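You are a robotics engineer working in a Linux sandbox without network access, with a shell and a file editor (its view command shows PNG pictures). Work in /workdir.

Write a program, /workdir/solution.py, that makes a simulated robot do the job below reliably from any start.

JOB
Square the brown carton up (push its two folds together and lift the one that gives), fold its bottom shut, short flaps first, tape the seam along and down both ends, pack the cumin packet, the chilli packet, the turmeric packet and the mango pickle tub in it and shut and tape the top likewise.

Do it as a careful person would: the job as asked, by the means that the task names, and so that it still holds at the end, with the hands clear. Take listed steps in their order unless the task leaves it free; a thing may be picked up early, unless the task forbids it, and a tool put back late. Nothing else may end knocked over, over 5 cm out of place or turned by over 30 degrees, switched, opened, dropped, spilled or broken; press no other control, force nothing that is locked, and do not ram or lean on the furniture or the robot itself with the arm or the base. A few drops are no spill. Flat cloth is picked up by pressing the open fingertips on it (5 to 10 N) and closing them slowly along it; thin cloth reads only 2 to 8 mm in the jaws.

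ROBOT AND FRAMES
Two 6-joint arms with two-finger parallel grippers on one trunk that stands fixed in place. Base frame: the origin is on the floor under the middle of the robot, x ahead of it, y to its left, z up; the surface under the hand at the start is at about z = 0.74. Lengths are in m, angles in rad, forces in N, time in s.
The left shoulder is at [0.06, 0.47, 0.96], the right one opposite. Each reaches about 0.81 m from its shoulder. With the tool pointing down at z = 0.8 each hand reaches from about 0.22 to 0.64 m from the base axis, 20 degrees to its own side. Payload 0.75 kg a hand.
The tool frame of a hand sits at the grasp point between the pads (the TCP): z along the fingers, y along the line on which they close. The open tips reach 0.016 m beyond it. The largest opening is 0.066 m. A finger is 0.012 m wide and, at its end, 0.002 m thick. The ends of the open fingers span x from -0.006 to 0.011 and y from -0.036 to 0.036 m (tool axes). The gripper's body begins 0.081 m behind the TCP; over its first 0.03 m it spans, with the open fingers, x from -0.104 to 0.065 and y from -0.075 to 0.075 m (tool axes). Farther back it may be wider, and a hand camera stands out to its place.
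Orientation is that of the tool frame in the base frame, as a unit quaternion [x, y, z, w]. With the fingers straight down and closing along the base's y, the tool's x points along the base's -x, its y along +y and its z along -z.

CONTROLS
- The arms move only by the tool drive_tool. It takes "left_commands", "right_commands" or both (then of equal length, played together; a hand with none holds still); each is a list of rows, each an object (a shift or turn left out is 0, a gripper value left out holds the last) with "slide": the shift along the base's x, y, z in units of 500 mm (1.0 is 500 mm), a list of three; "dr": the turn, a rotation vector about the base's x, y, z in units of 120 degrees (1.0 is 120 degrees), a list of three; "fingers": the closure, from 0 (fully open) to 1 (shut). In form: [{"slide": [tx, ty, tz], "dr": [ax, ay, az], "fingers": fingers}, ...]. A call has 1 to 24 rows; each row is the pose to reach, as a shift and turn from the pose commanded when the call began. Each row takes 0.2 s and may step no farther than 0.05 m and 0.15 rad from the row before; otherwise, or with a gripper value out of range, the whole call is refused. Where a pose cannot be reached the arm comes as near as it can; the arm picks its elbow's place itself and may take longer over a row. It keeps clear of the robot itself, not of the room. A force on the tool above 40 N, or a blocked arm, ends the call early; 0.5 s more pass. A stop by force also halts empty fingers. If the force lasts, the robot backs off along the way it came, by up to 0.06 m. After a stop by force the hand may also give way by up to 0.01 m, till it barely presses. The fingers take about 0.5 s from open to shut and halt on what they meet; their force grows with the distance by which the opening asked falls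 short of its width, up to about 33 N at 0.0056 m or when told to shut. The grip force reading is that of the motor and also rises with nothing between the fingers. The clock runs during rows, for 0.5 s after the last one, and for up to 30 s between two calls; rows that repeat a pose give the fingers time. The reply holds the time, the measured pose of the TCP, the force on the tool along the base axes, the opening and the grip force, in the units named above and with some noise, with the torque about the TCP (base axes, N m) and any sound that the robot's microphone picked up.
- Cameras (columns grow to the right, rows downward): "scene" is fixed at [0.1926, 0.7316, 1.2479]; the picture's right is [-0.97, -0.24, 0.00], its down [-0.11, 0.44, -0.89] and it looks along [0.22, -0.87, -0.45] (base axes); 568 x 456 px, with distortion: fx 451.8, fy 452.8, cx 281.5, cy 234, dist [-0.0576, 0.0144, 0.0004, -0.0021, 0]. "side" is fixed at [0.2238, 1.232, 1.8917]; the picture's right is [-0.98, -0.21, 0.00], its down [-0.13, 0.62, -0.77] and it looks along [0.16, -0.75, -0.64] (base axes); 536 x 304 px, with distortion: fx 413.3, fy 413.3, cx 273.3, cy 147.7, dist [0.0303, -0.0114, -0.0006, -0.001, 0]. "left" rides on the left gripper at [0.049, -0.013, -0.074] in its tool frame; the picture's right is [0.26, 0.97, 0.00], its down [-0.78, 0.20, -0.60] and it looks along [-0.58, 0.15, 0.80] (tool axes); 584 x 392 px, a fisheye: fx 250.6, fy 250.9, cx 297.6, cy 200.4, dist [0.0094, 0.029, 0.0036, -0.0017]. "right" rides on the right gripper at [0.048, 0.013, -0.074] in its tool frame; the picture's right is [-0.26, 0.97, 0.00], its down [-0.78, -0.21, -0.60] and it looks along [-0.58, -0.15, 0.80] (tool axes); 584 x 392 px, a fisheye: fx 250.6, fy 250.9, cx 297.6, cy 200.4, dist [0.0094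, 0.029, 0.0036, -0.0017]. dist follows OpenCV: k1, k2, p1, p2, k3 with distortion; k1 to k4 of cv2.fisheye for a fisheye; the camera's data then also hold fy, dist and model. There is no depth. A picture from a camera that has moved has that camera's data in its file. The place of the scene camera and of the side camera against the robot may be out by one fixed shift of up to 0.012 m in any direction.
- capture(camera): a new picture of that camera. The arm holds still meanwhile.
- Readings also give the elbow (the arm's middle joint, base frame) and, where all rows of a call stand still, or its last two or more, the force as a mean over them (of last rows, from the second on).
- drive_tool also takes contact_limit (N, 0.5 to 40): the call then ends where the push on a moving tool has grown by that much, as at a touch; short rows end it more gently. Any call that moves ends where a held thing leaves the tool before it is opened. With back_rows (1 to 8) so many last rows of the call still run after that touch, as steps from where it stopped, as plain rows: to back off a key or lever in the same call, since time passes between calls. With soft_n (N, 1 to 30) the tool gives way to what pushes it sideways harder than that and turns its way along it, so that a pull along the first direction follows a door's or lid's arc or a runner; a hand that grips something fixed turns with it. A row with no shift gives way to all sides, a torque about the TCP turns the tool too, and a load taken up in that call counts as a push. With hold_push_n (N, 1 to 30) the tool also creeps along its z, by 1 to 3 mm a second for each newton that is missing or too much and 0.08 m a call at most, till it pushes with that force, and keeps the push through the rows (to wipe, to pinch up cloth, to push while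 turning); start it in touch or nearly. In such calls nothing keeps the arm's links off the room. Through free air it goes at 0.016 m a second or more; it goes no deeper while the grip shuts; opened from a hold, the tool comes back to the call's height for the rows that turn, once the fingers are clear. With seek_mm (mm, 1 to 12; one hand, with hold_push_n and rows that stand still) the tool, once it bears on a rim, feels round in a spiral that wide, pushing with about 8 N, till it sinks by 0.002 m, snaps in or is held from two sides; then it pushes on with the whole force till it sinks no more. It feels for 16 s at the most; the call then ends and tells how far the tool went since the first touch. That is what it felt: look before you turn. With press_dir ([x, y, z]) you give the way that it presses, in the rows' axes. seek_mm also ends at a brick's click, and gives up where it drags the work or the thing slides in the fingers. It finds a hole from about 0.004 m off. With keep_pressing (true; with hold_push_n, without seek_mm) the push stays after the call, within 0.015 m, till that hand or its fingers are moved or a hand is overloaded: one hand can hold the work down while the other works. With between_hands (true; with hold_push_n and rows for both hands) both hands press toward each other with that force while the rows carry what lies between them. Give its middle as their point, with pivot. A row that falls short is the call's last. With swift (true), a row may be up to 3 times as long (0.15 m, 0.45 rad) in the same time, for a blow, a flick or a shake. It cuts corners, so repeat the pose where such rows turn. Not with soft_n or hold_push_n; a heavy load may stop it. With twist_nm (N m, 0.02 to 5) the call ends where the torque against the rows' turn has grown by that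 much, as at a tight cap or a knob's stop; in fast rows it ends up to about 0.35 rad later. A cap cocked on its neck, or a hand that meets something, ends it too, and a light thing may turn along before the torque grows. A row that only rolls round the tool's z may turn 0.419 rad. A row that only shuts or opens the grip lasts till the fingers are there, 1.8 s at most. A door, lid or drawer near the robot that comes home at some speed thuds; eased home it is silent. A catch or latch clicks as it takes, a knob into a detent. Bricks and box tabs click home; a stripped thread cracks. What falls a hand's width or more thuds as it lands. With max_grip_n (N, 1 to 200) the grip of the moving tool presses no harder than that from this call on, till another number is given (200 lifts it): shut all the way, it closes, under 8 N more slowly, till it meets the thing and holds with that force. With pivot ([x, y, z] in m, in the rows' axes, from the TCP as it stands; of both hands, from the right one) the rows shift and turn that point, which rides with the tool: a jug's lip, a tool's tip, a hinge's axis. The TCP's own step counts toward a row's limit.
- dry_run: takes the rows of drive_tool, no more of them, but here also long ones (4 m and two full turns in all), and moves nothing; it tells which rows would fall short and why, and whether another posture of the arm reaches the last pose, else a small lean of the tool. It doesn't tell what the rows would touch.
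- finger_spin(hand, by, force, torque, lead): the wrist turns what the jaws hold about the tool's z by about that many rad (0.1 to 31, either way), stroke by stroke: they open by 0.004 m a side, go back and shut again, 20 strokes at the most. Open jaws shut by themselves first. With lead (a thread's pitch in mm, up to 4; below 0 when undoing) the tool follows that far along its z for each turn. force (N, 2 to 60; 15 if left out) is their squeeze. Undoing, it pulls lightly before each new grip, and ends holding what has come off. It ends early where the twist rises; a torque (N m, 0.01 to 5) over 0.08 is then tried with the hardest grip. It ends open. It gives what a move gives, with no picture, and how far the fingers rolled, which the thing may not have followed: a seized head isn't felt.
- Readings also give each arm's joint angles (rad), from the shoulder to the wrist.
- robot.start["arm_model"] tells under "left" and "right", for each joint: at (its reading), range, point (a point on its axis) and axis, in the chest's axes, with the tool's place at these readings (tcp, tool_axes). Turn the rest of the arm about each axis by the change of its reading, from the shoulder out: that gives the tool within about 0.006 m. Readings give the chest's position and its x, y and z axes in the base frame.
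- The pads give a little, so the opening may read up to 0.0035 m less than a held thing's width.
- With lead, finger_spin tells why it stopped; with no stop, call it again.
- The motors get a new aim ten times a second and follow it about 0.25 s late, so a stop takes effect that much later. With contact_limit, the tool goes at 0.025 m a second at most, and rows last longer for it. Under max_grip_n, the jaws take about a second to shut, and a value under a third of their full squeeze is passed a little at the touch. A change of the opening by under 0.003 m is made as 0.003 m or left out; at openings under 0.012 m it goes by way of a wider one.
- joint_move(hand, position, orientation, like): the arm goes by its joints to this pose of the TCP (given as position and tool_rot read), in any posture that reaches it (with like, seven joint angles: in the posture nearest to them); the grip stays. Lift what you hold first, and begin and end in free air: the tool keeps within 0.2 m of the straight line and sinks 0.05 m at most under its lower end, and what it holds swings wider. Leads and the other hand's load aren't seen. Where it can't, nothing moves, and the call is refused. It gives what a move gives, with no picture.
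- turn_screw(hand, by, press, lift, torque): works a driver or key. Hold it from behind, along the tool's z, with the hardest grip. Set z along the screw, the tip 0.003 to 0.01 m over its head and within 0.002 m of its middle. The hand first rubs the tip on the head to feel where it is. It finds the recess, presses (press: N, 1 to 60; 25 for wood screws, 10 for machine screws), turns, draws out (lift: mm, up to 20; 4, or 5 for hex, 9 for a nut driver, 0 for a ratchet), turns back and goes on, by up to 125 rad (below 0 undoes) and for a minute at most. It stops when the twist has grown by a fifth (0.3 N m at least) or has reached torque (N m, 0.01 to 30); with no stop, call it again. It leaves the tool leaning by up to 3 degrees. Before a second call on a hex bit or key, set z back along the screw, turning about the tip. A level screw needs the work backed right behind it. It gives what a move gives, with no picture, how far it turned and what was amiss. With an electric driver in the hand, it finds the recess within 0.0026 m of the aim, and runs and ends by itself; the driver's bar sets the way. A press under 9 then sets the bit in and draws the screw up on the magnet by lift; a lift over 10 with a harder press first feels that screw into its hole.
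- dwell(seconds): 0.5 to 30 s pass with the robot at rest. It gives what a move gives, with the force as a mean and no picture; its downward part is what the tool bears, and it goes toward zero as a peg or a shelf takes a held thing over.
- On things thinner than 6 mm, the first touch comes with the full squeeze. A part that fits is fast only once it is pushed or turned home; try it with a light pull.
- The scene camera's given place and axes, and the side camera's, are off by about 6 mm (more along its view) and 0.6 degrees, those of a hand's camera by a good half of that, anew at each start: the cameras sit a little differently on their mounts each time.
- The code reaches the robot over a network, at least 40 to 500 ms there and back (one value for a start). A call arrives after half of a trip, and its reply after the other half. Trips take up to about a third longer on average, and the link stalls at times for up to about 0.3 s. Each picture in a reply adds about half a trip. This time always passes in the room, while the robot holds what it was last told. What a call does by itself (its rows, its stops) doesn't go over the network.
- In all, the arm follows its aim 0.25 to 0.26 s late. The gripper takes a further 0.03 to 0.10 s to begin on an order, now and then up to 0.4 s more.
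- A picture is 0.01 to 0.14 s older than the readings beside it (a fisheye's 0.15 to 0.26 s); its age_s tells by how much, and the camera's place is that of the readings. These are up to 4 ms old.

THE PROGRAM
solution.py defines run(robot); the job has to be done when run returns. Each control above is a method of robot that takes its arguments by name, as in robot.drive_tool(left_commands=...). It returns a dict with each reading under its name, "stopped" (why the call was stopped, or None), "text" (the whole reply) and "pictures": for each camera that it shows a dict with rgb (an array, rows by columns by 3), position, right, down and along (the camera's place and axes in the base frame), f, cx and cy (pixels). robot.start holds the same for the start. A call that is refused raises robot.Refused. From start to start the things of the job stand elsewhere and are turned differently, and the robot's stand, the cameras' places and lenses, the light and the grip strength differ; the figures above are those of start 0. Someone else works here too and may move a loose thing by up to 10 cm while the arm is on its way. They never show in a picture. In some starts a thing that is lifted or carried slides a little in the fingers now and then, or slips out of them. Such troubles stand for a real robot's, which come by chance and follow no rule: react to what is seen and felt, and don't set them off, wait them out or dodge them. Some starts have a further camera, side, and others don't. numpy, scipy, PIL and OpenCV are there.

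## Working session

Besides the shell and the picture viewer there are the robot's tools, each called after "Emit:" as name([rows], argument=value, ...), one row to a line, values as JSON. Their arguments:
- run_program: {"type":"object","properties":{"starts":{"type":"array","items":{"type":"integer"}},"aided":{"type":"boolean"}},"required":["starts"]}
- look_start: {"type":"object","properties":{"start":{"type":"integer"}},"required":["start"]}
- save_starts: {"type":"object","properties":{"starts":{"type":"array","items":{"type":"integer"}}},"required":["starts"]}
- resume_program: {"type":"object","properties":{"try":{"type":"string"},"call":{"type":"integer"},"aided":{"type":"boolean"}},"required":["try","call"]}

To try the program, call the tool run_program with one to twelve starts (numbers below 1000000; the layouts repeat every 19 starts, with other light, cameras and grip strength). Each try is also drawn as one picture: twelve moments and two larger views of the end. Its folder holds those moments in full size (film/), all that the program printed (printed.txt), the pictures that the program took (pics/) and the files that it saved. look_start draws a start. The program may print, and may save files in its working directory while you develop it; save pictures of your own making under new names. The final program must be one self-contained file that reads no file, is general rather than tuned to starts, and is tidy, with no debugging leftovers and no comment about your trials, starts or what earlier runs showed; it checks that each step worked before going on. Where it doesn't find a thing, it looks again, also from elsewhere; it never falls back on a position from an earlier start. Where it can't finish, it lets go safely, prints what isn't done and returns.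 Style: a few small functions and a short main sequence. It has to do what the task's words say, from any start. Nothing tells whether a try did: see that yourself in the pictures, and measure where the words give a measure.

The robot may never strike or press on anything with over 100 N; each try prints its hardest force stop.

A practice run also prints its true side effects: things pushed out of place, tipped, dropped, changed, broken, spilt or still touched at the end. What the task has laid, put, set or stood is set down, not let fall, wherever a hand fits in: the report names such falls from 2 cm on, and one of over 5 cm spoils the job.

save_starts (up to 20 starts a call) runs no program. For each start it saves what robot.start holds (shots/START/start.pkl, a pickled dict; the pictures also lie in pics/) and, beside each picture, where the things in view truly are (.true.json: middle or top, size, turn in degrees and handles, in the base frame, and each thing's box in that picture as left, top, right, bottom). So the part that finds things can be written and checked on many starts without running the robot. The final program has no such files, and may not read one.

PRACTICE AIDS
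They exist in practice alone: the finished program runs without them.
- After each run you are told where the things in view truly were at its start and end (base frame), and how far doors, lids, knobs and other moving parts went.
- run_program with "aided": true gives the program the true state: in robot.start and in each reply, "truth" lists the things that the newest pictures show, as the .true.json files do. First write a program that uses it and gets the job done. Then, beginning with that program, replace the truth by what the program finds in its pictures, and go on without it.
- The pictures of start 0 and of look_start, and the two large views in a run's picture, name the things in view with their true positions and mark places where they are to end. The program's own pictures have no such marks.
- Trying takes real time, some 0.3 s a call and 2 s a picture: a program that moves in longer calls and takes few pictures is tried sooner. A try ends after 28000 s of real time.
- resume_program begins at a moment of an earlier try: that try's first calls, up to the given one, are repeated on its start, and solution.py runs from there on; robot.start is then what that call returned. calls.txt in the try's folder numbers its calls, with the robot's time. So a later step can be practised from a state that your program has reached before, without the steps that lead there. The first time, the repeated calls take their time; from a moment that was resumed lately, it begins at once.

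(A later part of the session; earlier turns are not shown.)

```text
truly, at the start (base frame, m): brown carton middle [0.385, 0.07, 0.742], turned -90.0 degrees; cumin packet middle [0.626, 0.131, 0.758], turned -165.0 degrees; brown carton inside top [0.34, 0.07, 0.818], turned -90.0 degrees; chilli packet middle [0.585, 0.037, 0.758], turned -89.0 degrees; turmeric packet middle [0.564, -0.051, 0.758], turned 167.0 degrees; mango pickle tub middle [0.626, -0.159, 0.774], turned 100.0 degrees; mister bottle middle [0.34, -0.788, 0.81], turned -90.0 degrees; mister pump middle [0.359, -0.935, 0.817], turned -90.0 degrees; brown carton left bottom flap middle [0.3, 0.1, 0.748], turned to 0.0 degrees (shut 90.0, open 0.0); mister board middle [0.325, -0.85, 0.786], turned -90.0 degrees; brown carton front bottom flap middle [0.296, 0.07, 0.742], turned to 0.0 degrees (shut 90.0, open 0.0); brown carton left wall middle [0.385, 0.1, 0.748], turned to 2.0 degrees (shut 90.0, open 0.0); duster middle [0.483, -0.534, 0.76], its own corners [[0.441, -0.571, 0.744], [0.397, -0.514, 0.756], [0.572, -0.511, 0.744], [0.546, -0.57, 0.745]], 24% lying open; brown carton back bottom flap middle [0.296, -0.08, 0.751], turned to 0.0 degrees (shut 90.0, open 0.0); brown carton left top flap middle [0.47, 0.1, 0.748], turned to 0.0 degrees (shut 90.0, open 0.0); orange tray middle [0.535, -0.85, 0.757], turned -90.0 degrees
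truly, at the end (base frame, m): brown carton middle [0.358, -0.062, 0.792], turned 156.0 degrees; cumin packet middle [0.429, -0.04, 0.765], turned 156.0 degrees; brown carton inside top [0.389, 0.009, 0.748], turned 156.0 degrees; chilli packet middle [0.304, 0.012, 0.765], turned 160.0 degrees; turmeric packet middle [0.37, -0.017, 0.761], turned -22.0 degrees; mango pickle tub middle [0.405, 0.052, 0.777], turned 136.0 degrees; blue tape gun middle [0.418, -0.279, 0.769], turned 6.0 degrees; brown carton right top flap middle [0.324, 0.039, 0.839], turned to 90.0 degrees (shut 90.0, open 0.0); brown carton back top flap middle [0.4, 0.046, 0.843], turned to 90.3 degrees (shut 90.0, open 0.0); brown carton right wall middle [0.289, 0.053, 0.792], turned to 88.0 degrees (shut 90.0, open 0.0); brown carton front top flap middle [0.373, -0.027, 0.843], turned to 90.3 degrees (shut 90.0, open 0.0); brown carton back wall middle [0.415, 0.081, 0.792], turned to 92.0 degrees (shut 90.0, open 0.0); brown carton left top flap middle [0.449, -0.019, 0.839], turned to 90.0 degrees (shut 90.0, open 0.0); brown carton back bottom flap middle [0.4, 0.046, 0.742], turned to 90.0 degrees (shut 90.0, open 0.0); duster middle [0.483, -0.534, 0.76], its own corners [[0.441, -0.571, 0.744], [0.397, -0.514, 0.756], [0.572, -0.511, 0.744], [0.546, -0.57, 0.745]], 24% lying open; brown carton left wall middle [0.484, -0.033, 0.792], turned to 88.0 degrees (shut 90.0, open 0.0)
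truly, parts that move: brown carton left bottom flap turns from 90 (shut) to 0 (open) degrees: 0 at the start, 0 to 130.2 on the way, 89.7 at the end; brown carton front bottom flap turns from 90 (shut) to 0 (open) degrees: 0 at the start, -0.7 to 90.3 on the way, 90 at the end; brown carton left wall turns from 90 (shut) to 0 (open) degrees: 2 at the start, 2 to 135 on the way, 88 at the end; brown carton back bottom flap turns from 90 (shut) to 0 (open) degrees: 0 at the start, -0.8 to 90.3 on the way, 90 at the end; brown carton left top flap turns from 90 (shut) to 0 (open) degrees: 0 at the start, 0 to 131.8 on the way, 90 at the end; brown carton right bottom flap turns from 90 (shut) to 0 (open) degrees: -0 at the start, -0 to 132.8 on the way, 89.7 at the end; brown carton back wall turns from 90 (shut) to 0 (open) degrees: 178 at the start, 45 to 178 on the way, 92 at the end; brown carton right wall turns from 90 (shut) to 0 (open) degrees: 2 at the start, 2 to 90.6 on the way, 88 at the end

start 316: the program ran to its end; ended at 987 s after 511 calls; force stops 0; side effects: none; picture: runs/085_start316/film.png
truly, at the start (base frame, m): brown carton middle [0.405, 0.071, 0.742], turned -85.0 degrees; cumin packet middle [0.631, 0.126, 0.758], turned 126.0 degrees; brown carton inside top [0.36, 0.067, 0.818], turned -85.0 degrees; chilli packet middle [0.585, 0.037, 0.758], turned -89.0 degrees; turmeric packet middle [0.624, -0.052, 0.758], turned -122.0 degrees; mango pickle tub middle [0.59, -0.147, 0.774], turned -133.0 degrees; brown carton left wall middle [0.402, 0.101, 0.748], turned to 2.0 degrees (shut 90.0, open 0.0); brown carton back bottom flap middle [0.328, -0.086, 0.751], turned to 0.0 degrees (shut 90.0, open 0.0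); brown carton left bottom flap middle [0.318, 0.094, 0.748], turned to 0.0 degrees (shut 90.0, open 0.0); brown carton right bottom flap middle [0.335, -0.116, 0.744], turned to -0.0 degrees (shut 90.0, open 0.0); brown carton back wall middle [0.417, -0.079, 0.751], turned to 178.0 degrees (shut 90.0, open 0.0); brown carton right wall middle [0.419, -0.109, 0.744], turned to 2.0 degrees (shut 90.0, open 0.0); brown carton front bottom flap middle [0.316, 0.063, 0.742], turned to 0.0 degrees (shut 90.0, open 0.0); brown carton left top flap middle [0.487, 0.108, 0.748], turned to 0.0 degrees (shut 90.0, open 0.0); blue tape gun middle [0.423, -0.269, 0.769], turned -2.0 degrees; brown carton front top flap middle [0.493, 0.078, 0.742], turned to 0.0 degrees (shut 90.0, open 0.0)
truly, at the end (base frame, m): brown carton middle [0.365, -0.057, 0.792], turned 158.0 degrees; cumin packet middle [0.433, -0.03, 0.765], turned -18.0 degrees; brown carton inside top [0.394, 0.015, 0.748], turned 158.0 degrees; chilli packet middle [0.309, 0.016, 0.765], turned 160.0 degrees; turmeric packet middle [0.372, -0.009, 0.763], turned 164.0 degrees; mango pickle tub middle [0.407, 0.062, 0.777], turned -95.0 degrees; blue tape gun middle [0.42, -0.274, 0.769], turned -3.0 degrees; brown carton right top flap middle [0.328, 0.042, 0.839], turned to 90.0 degrees (shut 90.0, open 0.0); brown carton back top flap middle [0.404, 0.052, 0.843], turned to 90.3 degrees (shut 90.0, open 0.0); brown carton right wall middle [0.292, 0.055, 0.792], turned to 88.2 degrees (shut 90.0, open 0.0); brown carton front top flap middle [0.379, -0.021, 0.843], turned to 90.3 degrees (shut 90.0, open 0.0); brown carton back wall middle [0.418, 0.088, 0.792], turned to 91.8 degrees (shut 90.0, open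 0.0); brown carton left top flap middle [0.455, -0.011, 0.839], turned to 90.0 degrees (shut 90.0, open 0.0); brown carton right bottom flap middle [0.328, 0.042, 0.745], turned to 89.7 degrees (shut 90.0, open 0.0); brown carton back bottom flap middle [0.404, 0.052, 0.742], turned to 90.0 degrees (shut 90.0, open 0.0); duster middle [0.483, -0.534, 0.76], its own corners [[0.441, -0.571, 0.744], [0.397, -0.514, 0.756], [0.572, -0.511, 0.744], [0.546, -0.57, 0.745]], 24% lying open
truly, parts that move: brown carton left wall turns from 90 (shut) to 0 (open) degrees: 2 at the start, 2 to 135 on the way, 88.2 at the end; brown carton back bottom flap turns from 90 (shut) to 0 (open) degrees: 0 at the start, -0.8 to 90.3 on the way, 90 at the end; brown carton left bottom flap turns from 90 (shut) to 0 (open) degrees: 0 at the start, 0 to 131 on the way, 89.7 at the end; brown carton right bottom flap turns from 90 (shut) to 0 (open) degrees: -0 at the start, -0 to 133.3 on the way, 89.7 at the end; brown carton back wall turns from 90 (shut) to 0 (open) degrees: 178 at the start, 45 to 178 on the way, 91.8 at the end; brown carton right wall turns from 90 (shut) to 0 (open) degrees: 2 at the start, 2 to 135 on the way, 88.2 at the end; brown carton front bottom flap turns from 90 (shut) to 0 (open) degrees: 0 at the start, -1.5 to 90.3 on the way, 90 at the end; brown carton left top flap turns from 90 (shut) to 0 (open) degrees: 0 at the start, 0 to 132.5 on the way, 90 at the end

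start 317: the program ran to its end; ended at 847 s after 479 calls; force stops 0; side effects: none; picture: runs/085_start317/film.png
truly, at the start (base frame, m): brown carton middle [0.385, 0.12, 0.742], turned -90.0 degrees; cumin packet middle [0.608, 0.201, 0.758], turned 178.0 degrees; brown carton inside top [0.34, 0.12, 0.818], turned -90.0 degrees; chilli packet middle [0.585, 0.087, 0.758], turned -89.0 degrees; turmeric packet middle [0.554, -0.008, 0.758], turned -170.0 degrees; mango pickle tub middle [0.586, -0.104, 0.774], turned -103.0 degrees; brown carton left wall middle [0.385, 0.15, 0.748], turned to 2.0 degrees (shut 90.0, open 0.0); brown carton left bottom flap middle [0.3, 0.15, 0.748], turned to 0.0 degrees (shut 90.0, open 0.0); brown carton left top flap middle [0.47, 0.15, 0.748], turned to 0.0 degrees (shut 90.0, open 0.0); brown carton front bottom flap middle [0.296, 0.12, 0.742], turned to 0.0 degrees (shut 90.0, open 0.0); brown carton front top flap middle [0.474, 0.12, 0.742], turned to 0.0 degrees (shut 90.0, open 0.0); brown carton back bottom flap middle [0.296, -0.03, 0.751], turned to 0.0 degrees (shut 90.0, open 0.0); brown carton right bottom flap middle [0.3, -0.06, 0.744], turned to -0.0 degrees (shut 90.0, open 0.0); brown carton back wall middle [0.385, -0.03, 0.751], turned to 178.0 degrees (shut 90.0, open 0.0); brown carton right wall middle [0.385, -0.06, 0.744], turned to 2.0 degrees (shut 90.0, open 0.0); blue tape gun middle [0.419, -0.217, 0.769], turned 0.0 degrees
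truly, at the end (base frame, m): brown carton middle [0.361, -0.062, 0.792], turned 158.0 degrees; cumin packet middle [0.438, -0.032, 0.765], turned 162.0 degrees; brown carton inside top [0.39, 0.01, 0.748], turned 158.0 degrees; chilli packet middle [0.31, 0.009, 0.765], turned 163.0 degrees; turmeric packet middle [0.374, -0.018, 0.761], turned 160.0 degrees; mango pickle tub middle [0.407, 0.048, 0.777], turned -68.0 degrees; blue tape gun middle [0.426, -0.229, 0.769], turned 9.0 degrees; brown carton right top flap middle [0.325, 0.037, 0.839], turned to 90.0 degrees (shut 90.0, open 0.0); brown carton back top flap middle [0.401, 0.047, 0.843], turned to 90.3 degrees (shut 90.0, open 0.0); brown carton front top flap middle [0.376, -0.026, 0.843], turned to 90.2 degrees (shut 90.0, open 0.0); brown carton back wall middle [0.416, 0.082, 0.792], turned to 91.4 degrees (shut 90.0, open 0.0); brown carton right wall middle [0.289, 0.05, 0.792], turned to 88.6 degrees (shut 90.0, open 0.0); brown carton left top flap middle [0.452, -0.016, 0.839], turned to 90.0 degrees (shut 90.0, open 0.0); duster middle [0.483, -0.484, 0.76], its own corners [[0.441, -0.521, 0.744], [0.398, -0.463, 0.756], [0.572, -0.46, 0.744], [0.546, -0.52, 0.745]], 24% lying open; brown carton right bottom flap middle [0.325, 0.037, 0.745], turned to 89.7 degrees (shut 90.0, open 0.0); brown carton back bottom flap middle [0.401, 0.047, 0.742], turned to 90.0 degrees (shut 90.0, open 0.0)
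truly, parts that move: brown carton left wall turns from 90 (shut) to 0 (open) degrees: 2 at the start, 2 to 135 on the way, 88.6 at the end; brown carton left bottom flap turns from 90 (shut) to 0 (open) degrees: 0 at the start, 0 to 130.5 on the way, 89.7 at the end; brown carton left top flap turns from 90 (shut) to 0 (open) degrees: 0 at the start, 0 to 132 on the way, 90 at the end; brown carton front bottom flap turns from 90 (shut) to 0 (open) degrees: 0 at the start, -1.2 to 90.3 on the way, 90 at the end; brown carton front top flap turns from 90 (shut) to 0 (open) degrees: 0 at the start, -2 to 90.3 on the way, 90.2 at the end; brown carton back bottom flap turns from 90 (shut) to 0 (open) degrees: 0 at the start, -0.5 to 90.3 on the way, 90 at the end; brown carton right bottom flap turns from 90 (shut) to 0 (open) degrees: -0 at the start, -0 to 133.4 on the way, 89.7 at the end; brown carton back wall turns from 90 (shut) to 0 (open) degrees: 178 at the start, 45 to 178 on the way, 91.4 at the end

start 322: the program ran to its end; ended at 982 s after 508 calls; force stops 0; side effects: none; picture: runs/085_start322/film.png
truly, at the start (base frame, m): brown carton middle [0.385, 0.02, 0.742], turned -90.0 degrees; cumin packet middle [0.578, 0.107, 0.758], turned -21.0 degrees; brown carton inside top [0.34, 0.02, 0.818], turned -90.0 degrees; chilli packet middle [0.585, -0.013, 0.758], turned -89.0 degrees; turmeric packet middle [0.555, -0.17, 0.758], turned -172.0 degrees; mango pickle tub middle [0.634, -0.178, 0.774], turned -35.0 degrees; mister bottle middle [0.34, -0.838, 0.81], turned -90.0 degrees; mister board middle [0.325, -0.9, 0.786], turned -90.0 degrees; mister pump middle [0.359, -0.985, 0.817], turned -90.0 degrees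; brown carton left bottom flap middle [0.3, 0.05, 0.748], turned to 0.0 degrees (shut 90.0, open 0.0); duster middle [0.483, -0.584, 0.76], its own corners [[0.441, -0.621, 0.744], [0.397, -0.564, 0.756], [0.572, -0.561, 0.744], [0.546, -0.62, 0.745]], 24% lying open; brown carton front bottom flap middle [0.296, 0.02, 0.742], turned to 0.0 degrees (shut 90.0, open 0.0); brown carton left wall middle [0.385, 0.05, 0.748], turned to 2.0 degrees (shut 90.0, open 0.0); orange tray middle [0.535, -0.9, 0.757], turned -90.0 degrees; brown carton left top flap middle [0.47, 0.05, 0.748], turned to 0.0 degrees (shut 90.0, open 0.0); brown carton front top flap middle [0.474, 0.02, 0.742], turned to 0.0 degrees (shut 90.0, open 0.0)
truly, at the end (base frame, m): brown carton middle [0.365, -0.058, 0.792], turned 155.0 degrees; cumin packet middle [0.454, -0.046, 0.765], turned -28.0 degrees; brown carton inside top [0.397, 0.011, 0.748], turned 155.0 degrees; chilli packet middle [0.329, 0.01, 0.765], turned 160.0 degrees; turmeric packet middle [0.388, -0.02, 0.763], turned -26.0 degrees; mango pickle tub middle [0.416, 0.055, 0.777], turned 0.0 degrees; blue tape gun middle [0.413, -0.317, 0.769], turned -1.0 degrees; brown carton right top flap middle [0.333, 0.043, 0.839], turned to 90.0 degrees (shut 90.0, open 0.0); brown carton back top flap middle [0.408, 0.049, 0.843], turned to 90.3 degrees (shut 90.0, open 0.0); brown carton right wall middle [0.298, 0.058, 0.792], turned to 87.4 degrees (shut 90.0, open 0.0); brown carton front top flap middle [0.381, -0.024, 0.843], turned to 90.3 degrees (shut 90.0, open 0.0); brown carton back wall middle [0.425, 0.083, 0.792], turned to 92.6 degrees (shut 90.0, open 0.0); brown carton left top flap middle [0.456, -0.019, 0.839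], turned to 90.0 degrees (shut 90.0, open 0.0); brown carton right bottom flap middle [0.333, 0.043, 0.745], turned to 89.7 degrees (shut 90.0, open 0.0); brown carton back bottom flap middle [0.408, 0.049, 0.742], turned to 90.0 degrees (shut 90.0, open 0.0); brown carton left wall middle [0.491, -0.033, 0.792], turned to 87.4 degrees (shut 90.0, open 0.0)
truly, parts that move: brown carton left bottom flap turns from 90 (shut) to 0 (open) degrees: 0 at the start, 0 to 128.6 on the way, 89.7 at the end; brown carton front bottom flap turns from 90 (shut) to 0 (open) degrees: 0 at the start, -1.1 to 90.3 on the way, 90 at the end; brown carton left wall turns from 90 (shut) to 0 (open) degrees: 2 at the start, 2 to 135 on the way, 87.4 at the end; brown carton left top flap turns from 90 (shut) to 0 (open) degrees: 0 at the start, 0 to 128.5 on the way, 90 at the end; brown carton front top flap turns from 90 (shut) to 0 (open) degrees: 0 at the start, -0.9 to 90.3 on the way, 90.3 at the end; brown carton back bottom flap turns from 90 (shut) to 0 (open) degrees: 0 at the start, -0.2 to 90.3 on the way, 90 at the end; brown carton back wall turns from 90 (shut) to 0 (open) degrees: 178 at the start, 45 to 178 on the way, 92.6 at the end; brown carton back top flap turns from 90 (shut) to 0 (open) degrees: 0 at the start, -0.7 to 90.3 on the way, 90.3 at the end
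fold the first long flap: stopped in row 6 (right hand): the arm was blocked; the commanded pose is now the measured one
pack the turmeric packet: stopped in row 4 (right hand): the held thing left the tool; the commanded pose is now the measured one
```

```bash
cd /workdir; python3 dev/ver.py tmp/m.png 085; python3 dev/ver2.py tmp/m2.png 085; cmp solution.py runs/085_start322/solution.py && echo same; grep -n -i -E "open\(|pickle|truth|debug|trial|start [0-9]" solution.py
```

```text
same
563:         'turmeric packet': ((0.4, 3.0), (0.42, 2.0)), 'mango pickle tub': ((1.1, 3.0), (-0.4, 0.35))}
1622:        goods = [Packet('cumin packet'), Packet('chilli packet'), Packet('turmeric packet'), Tub('mango pickle tub')]
```

View /workdir/tmp/m.png

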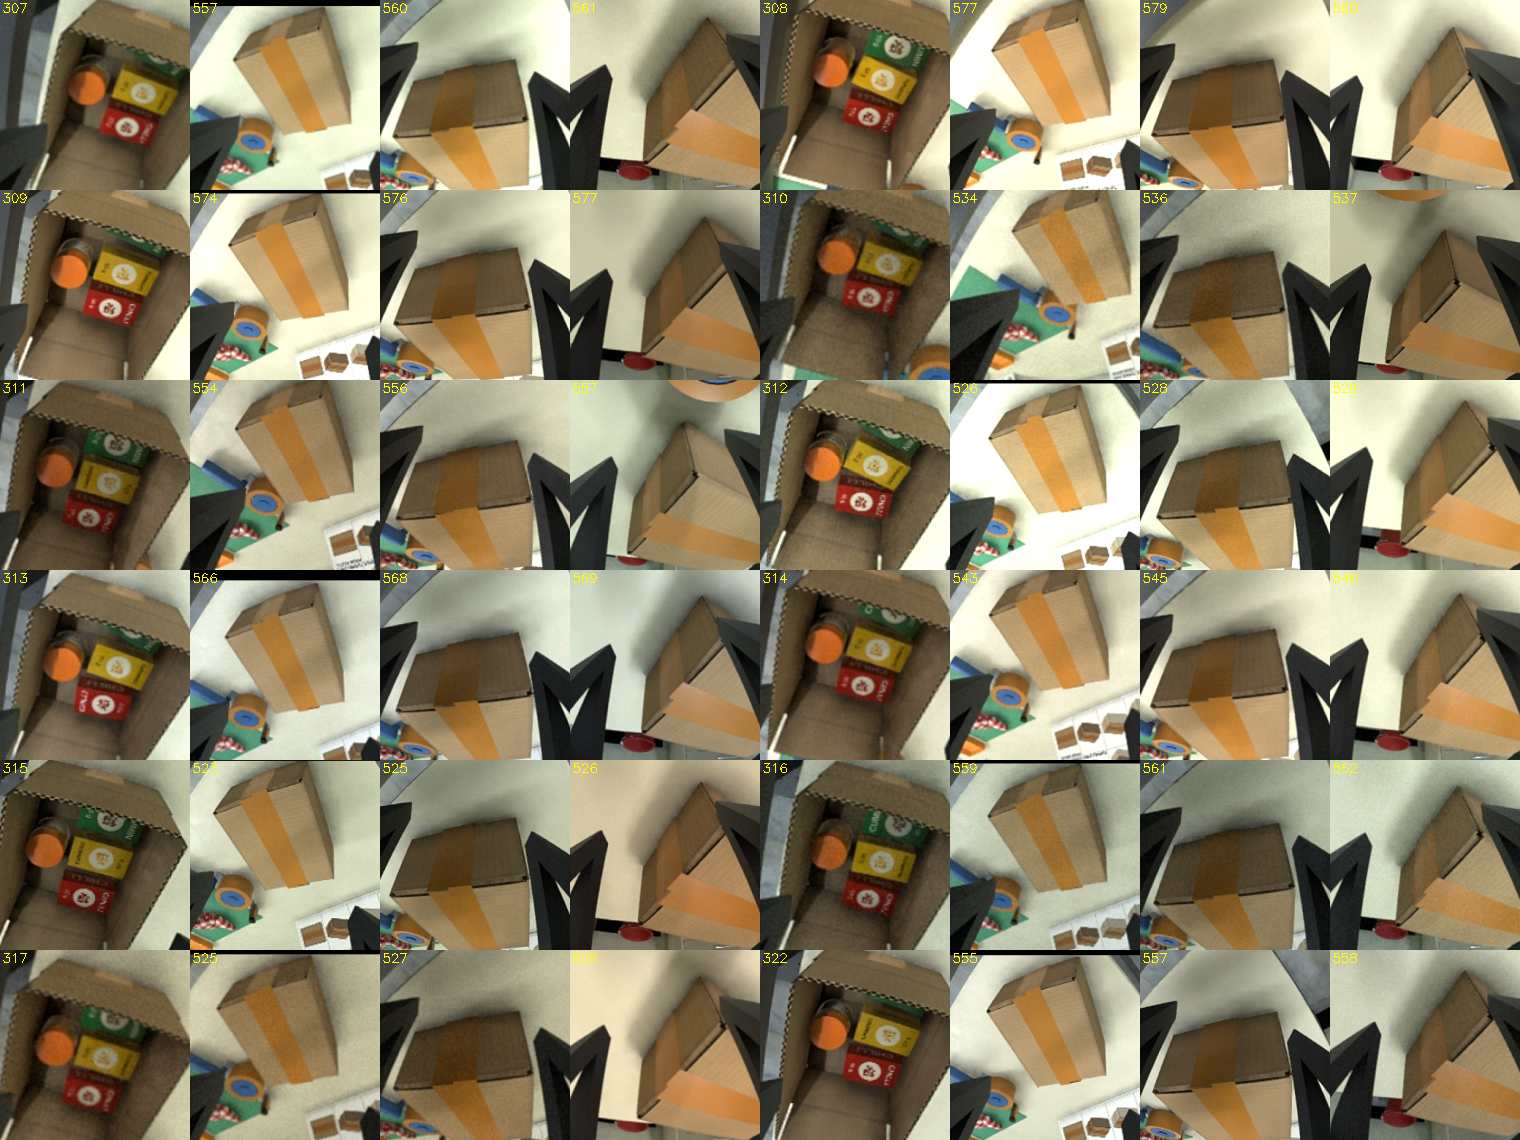

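View /workdir/tmp/m2.png

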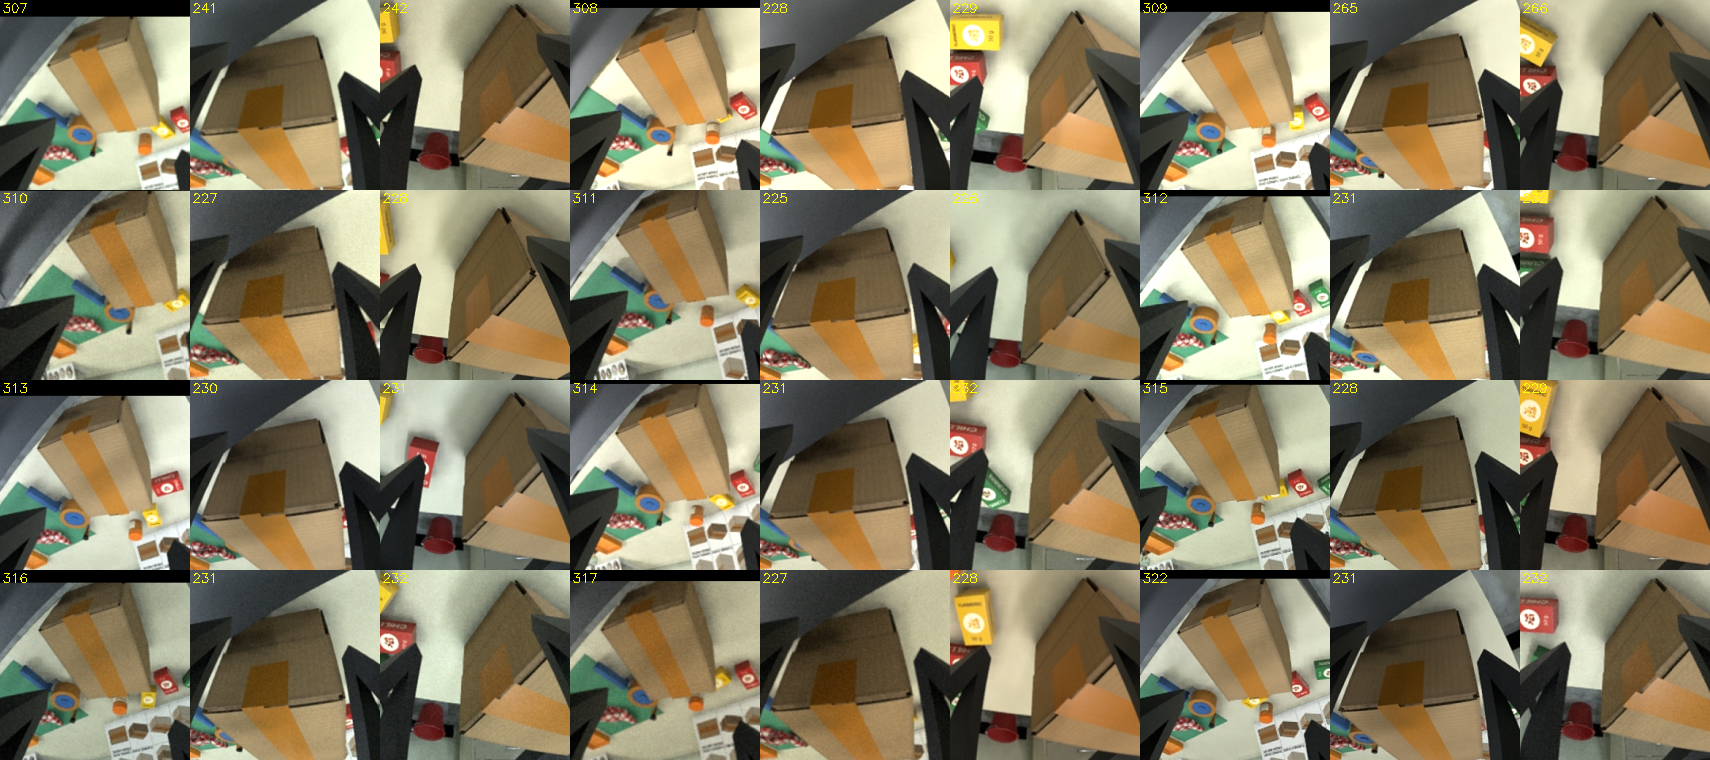

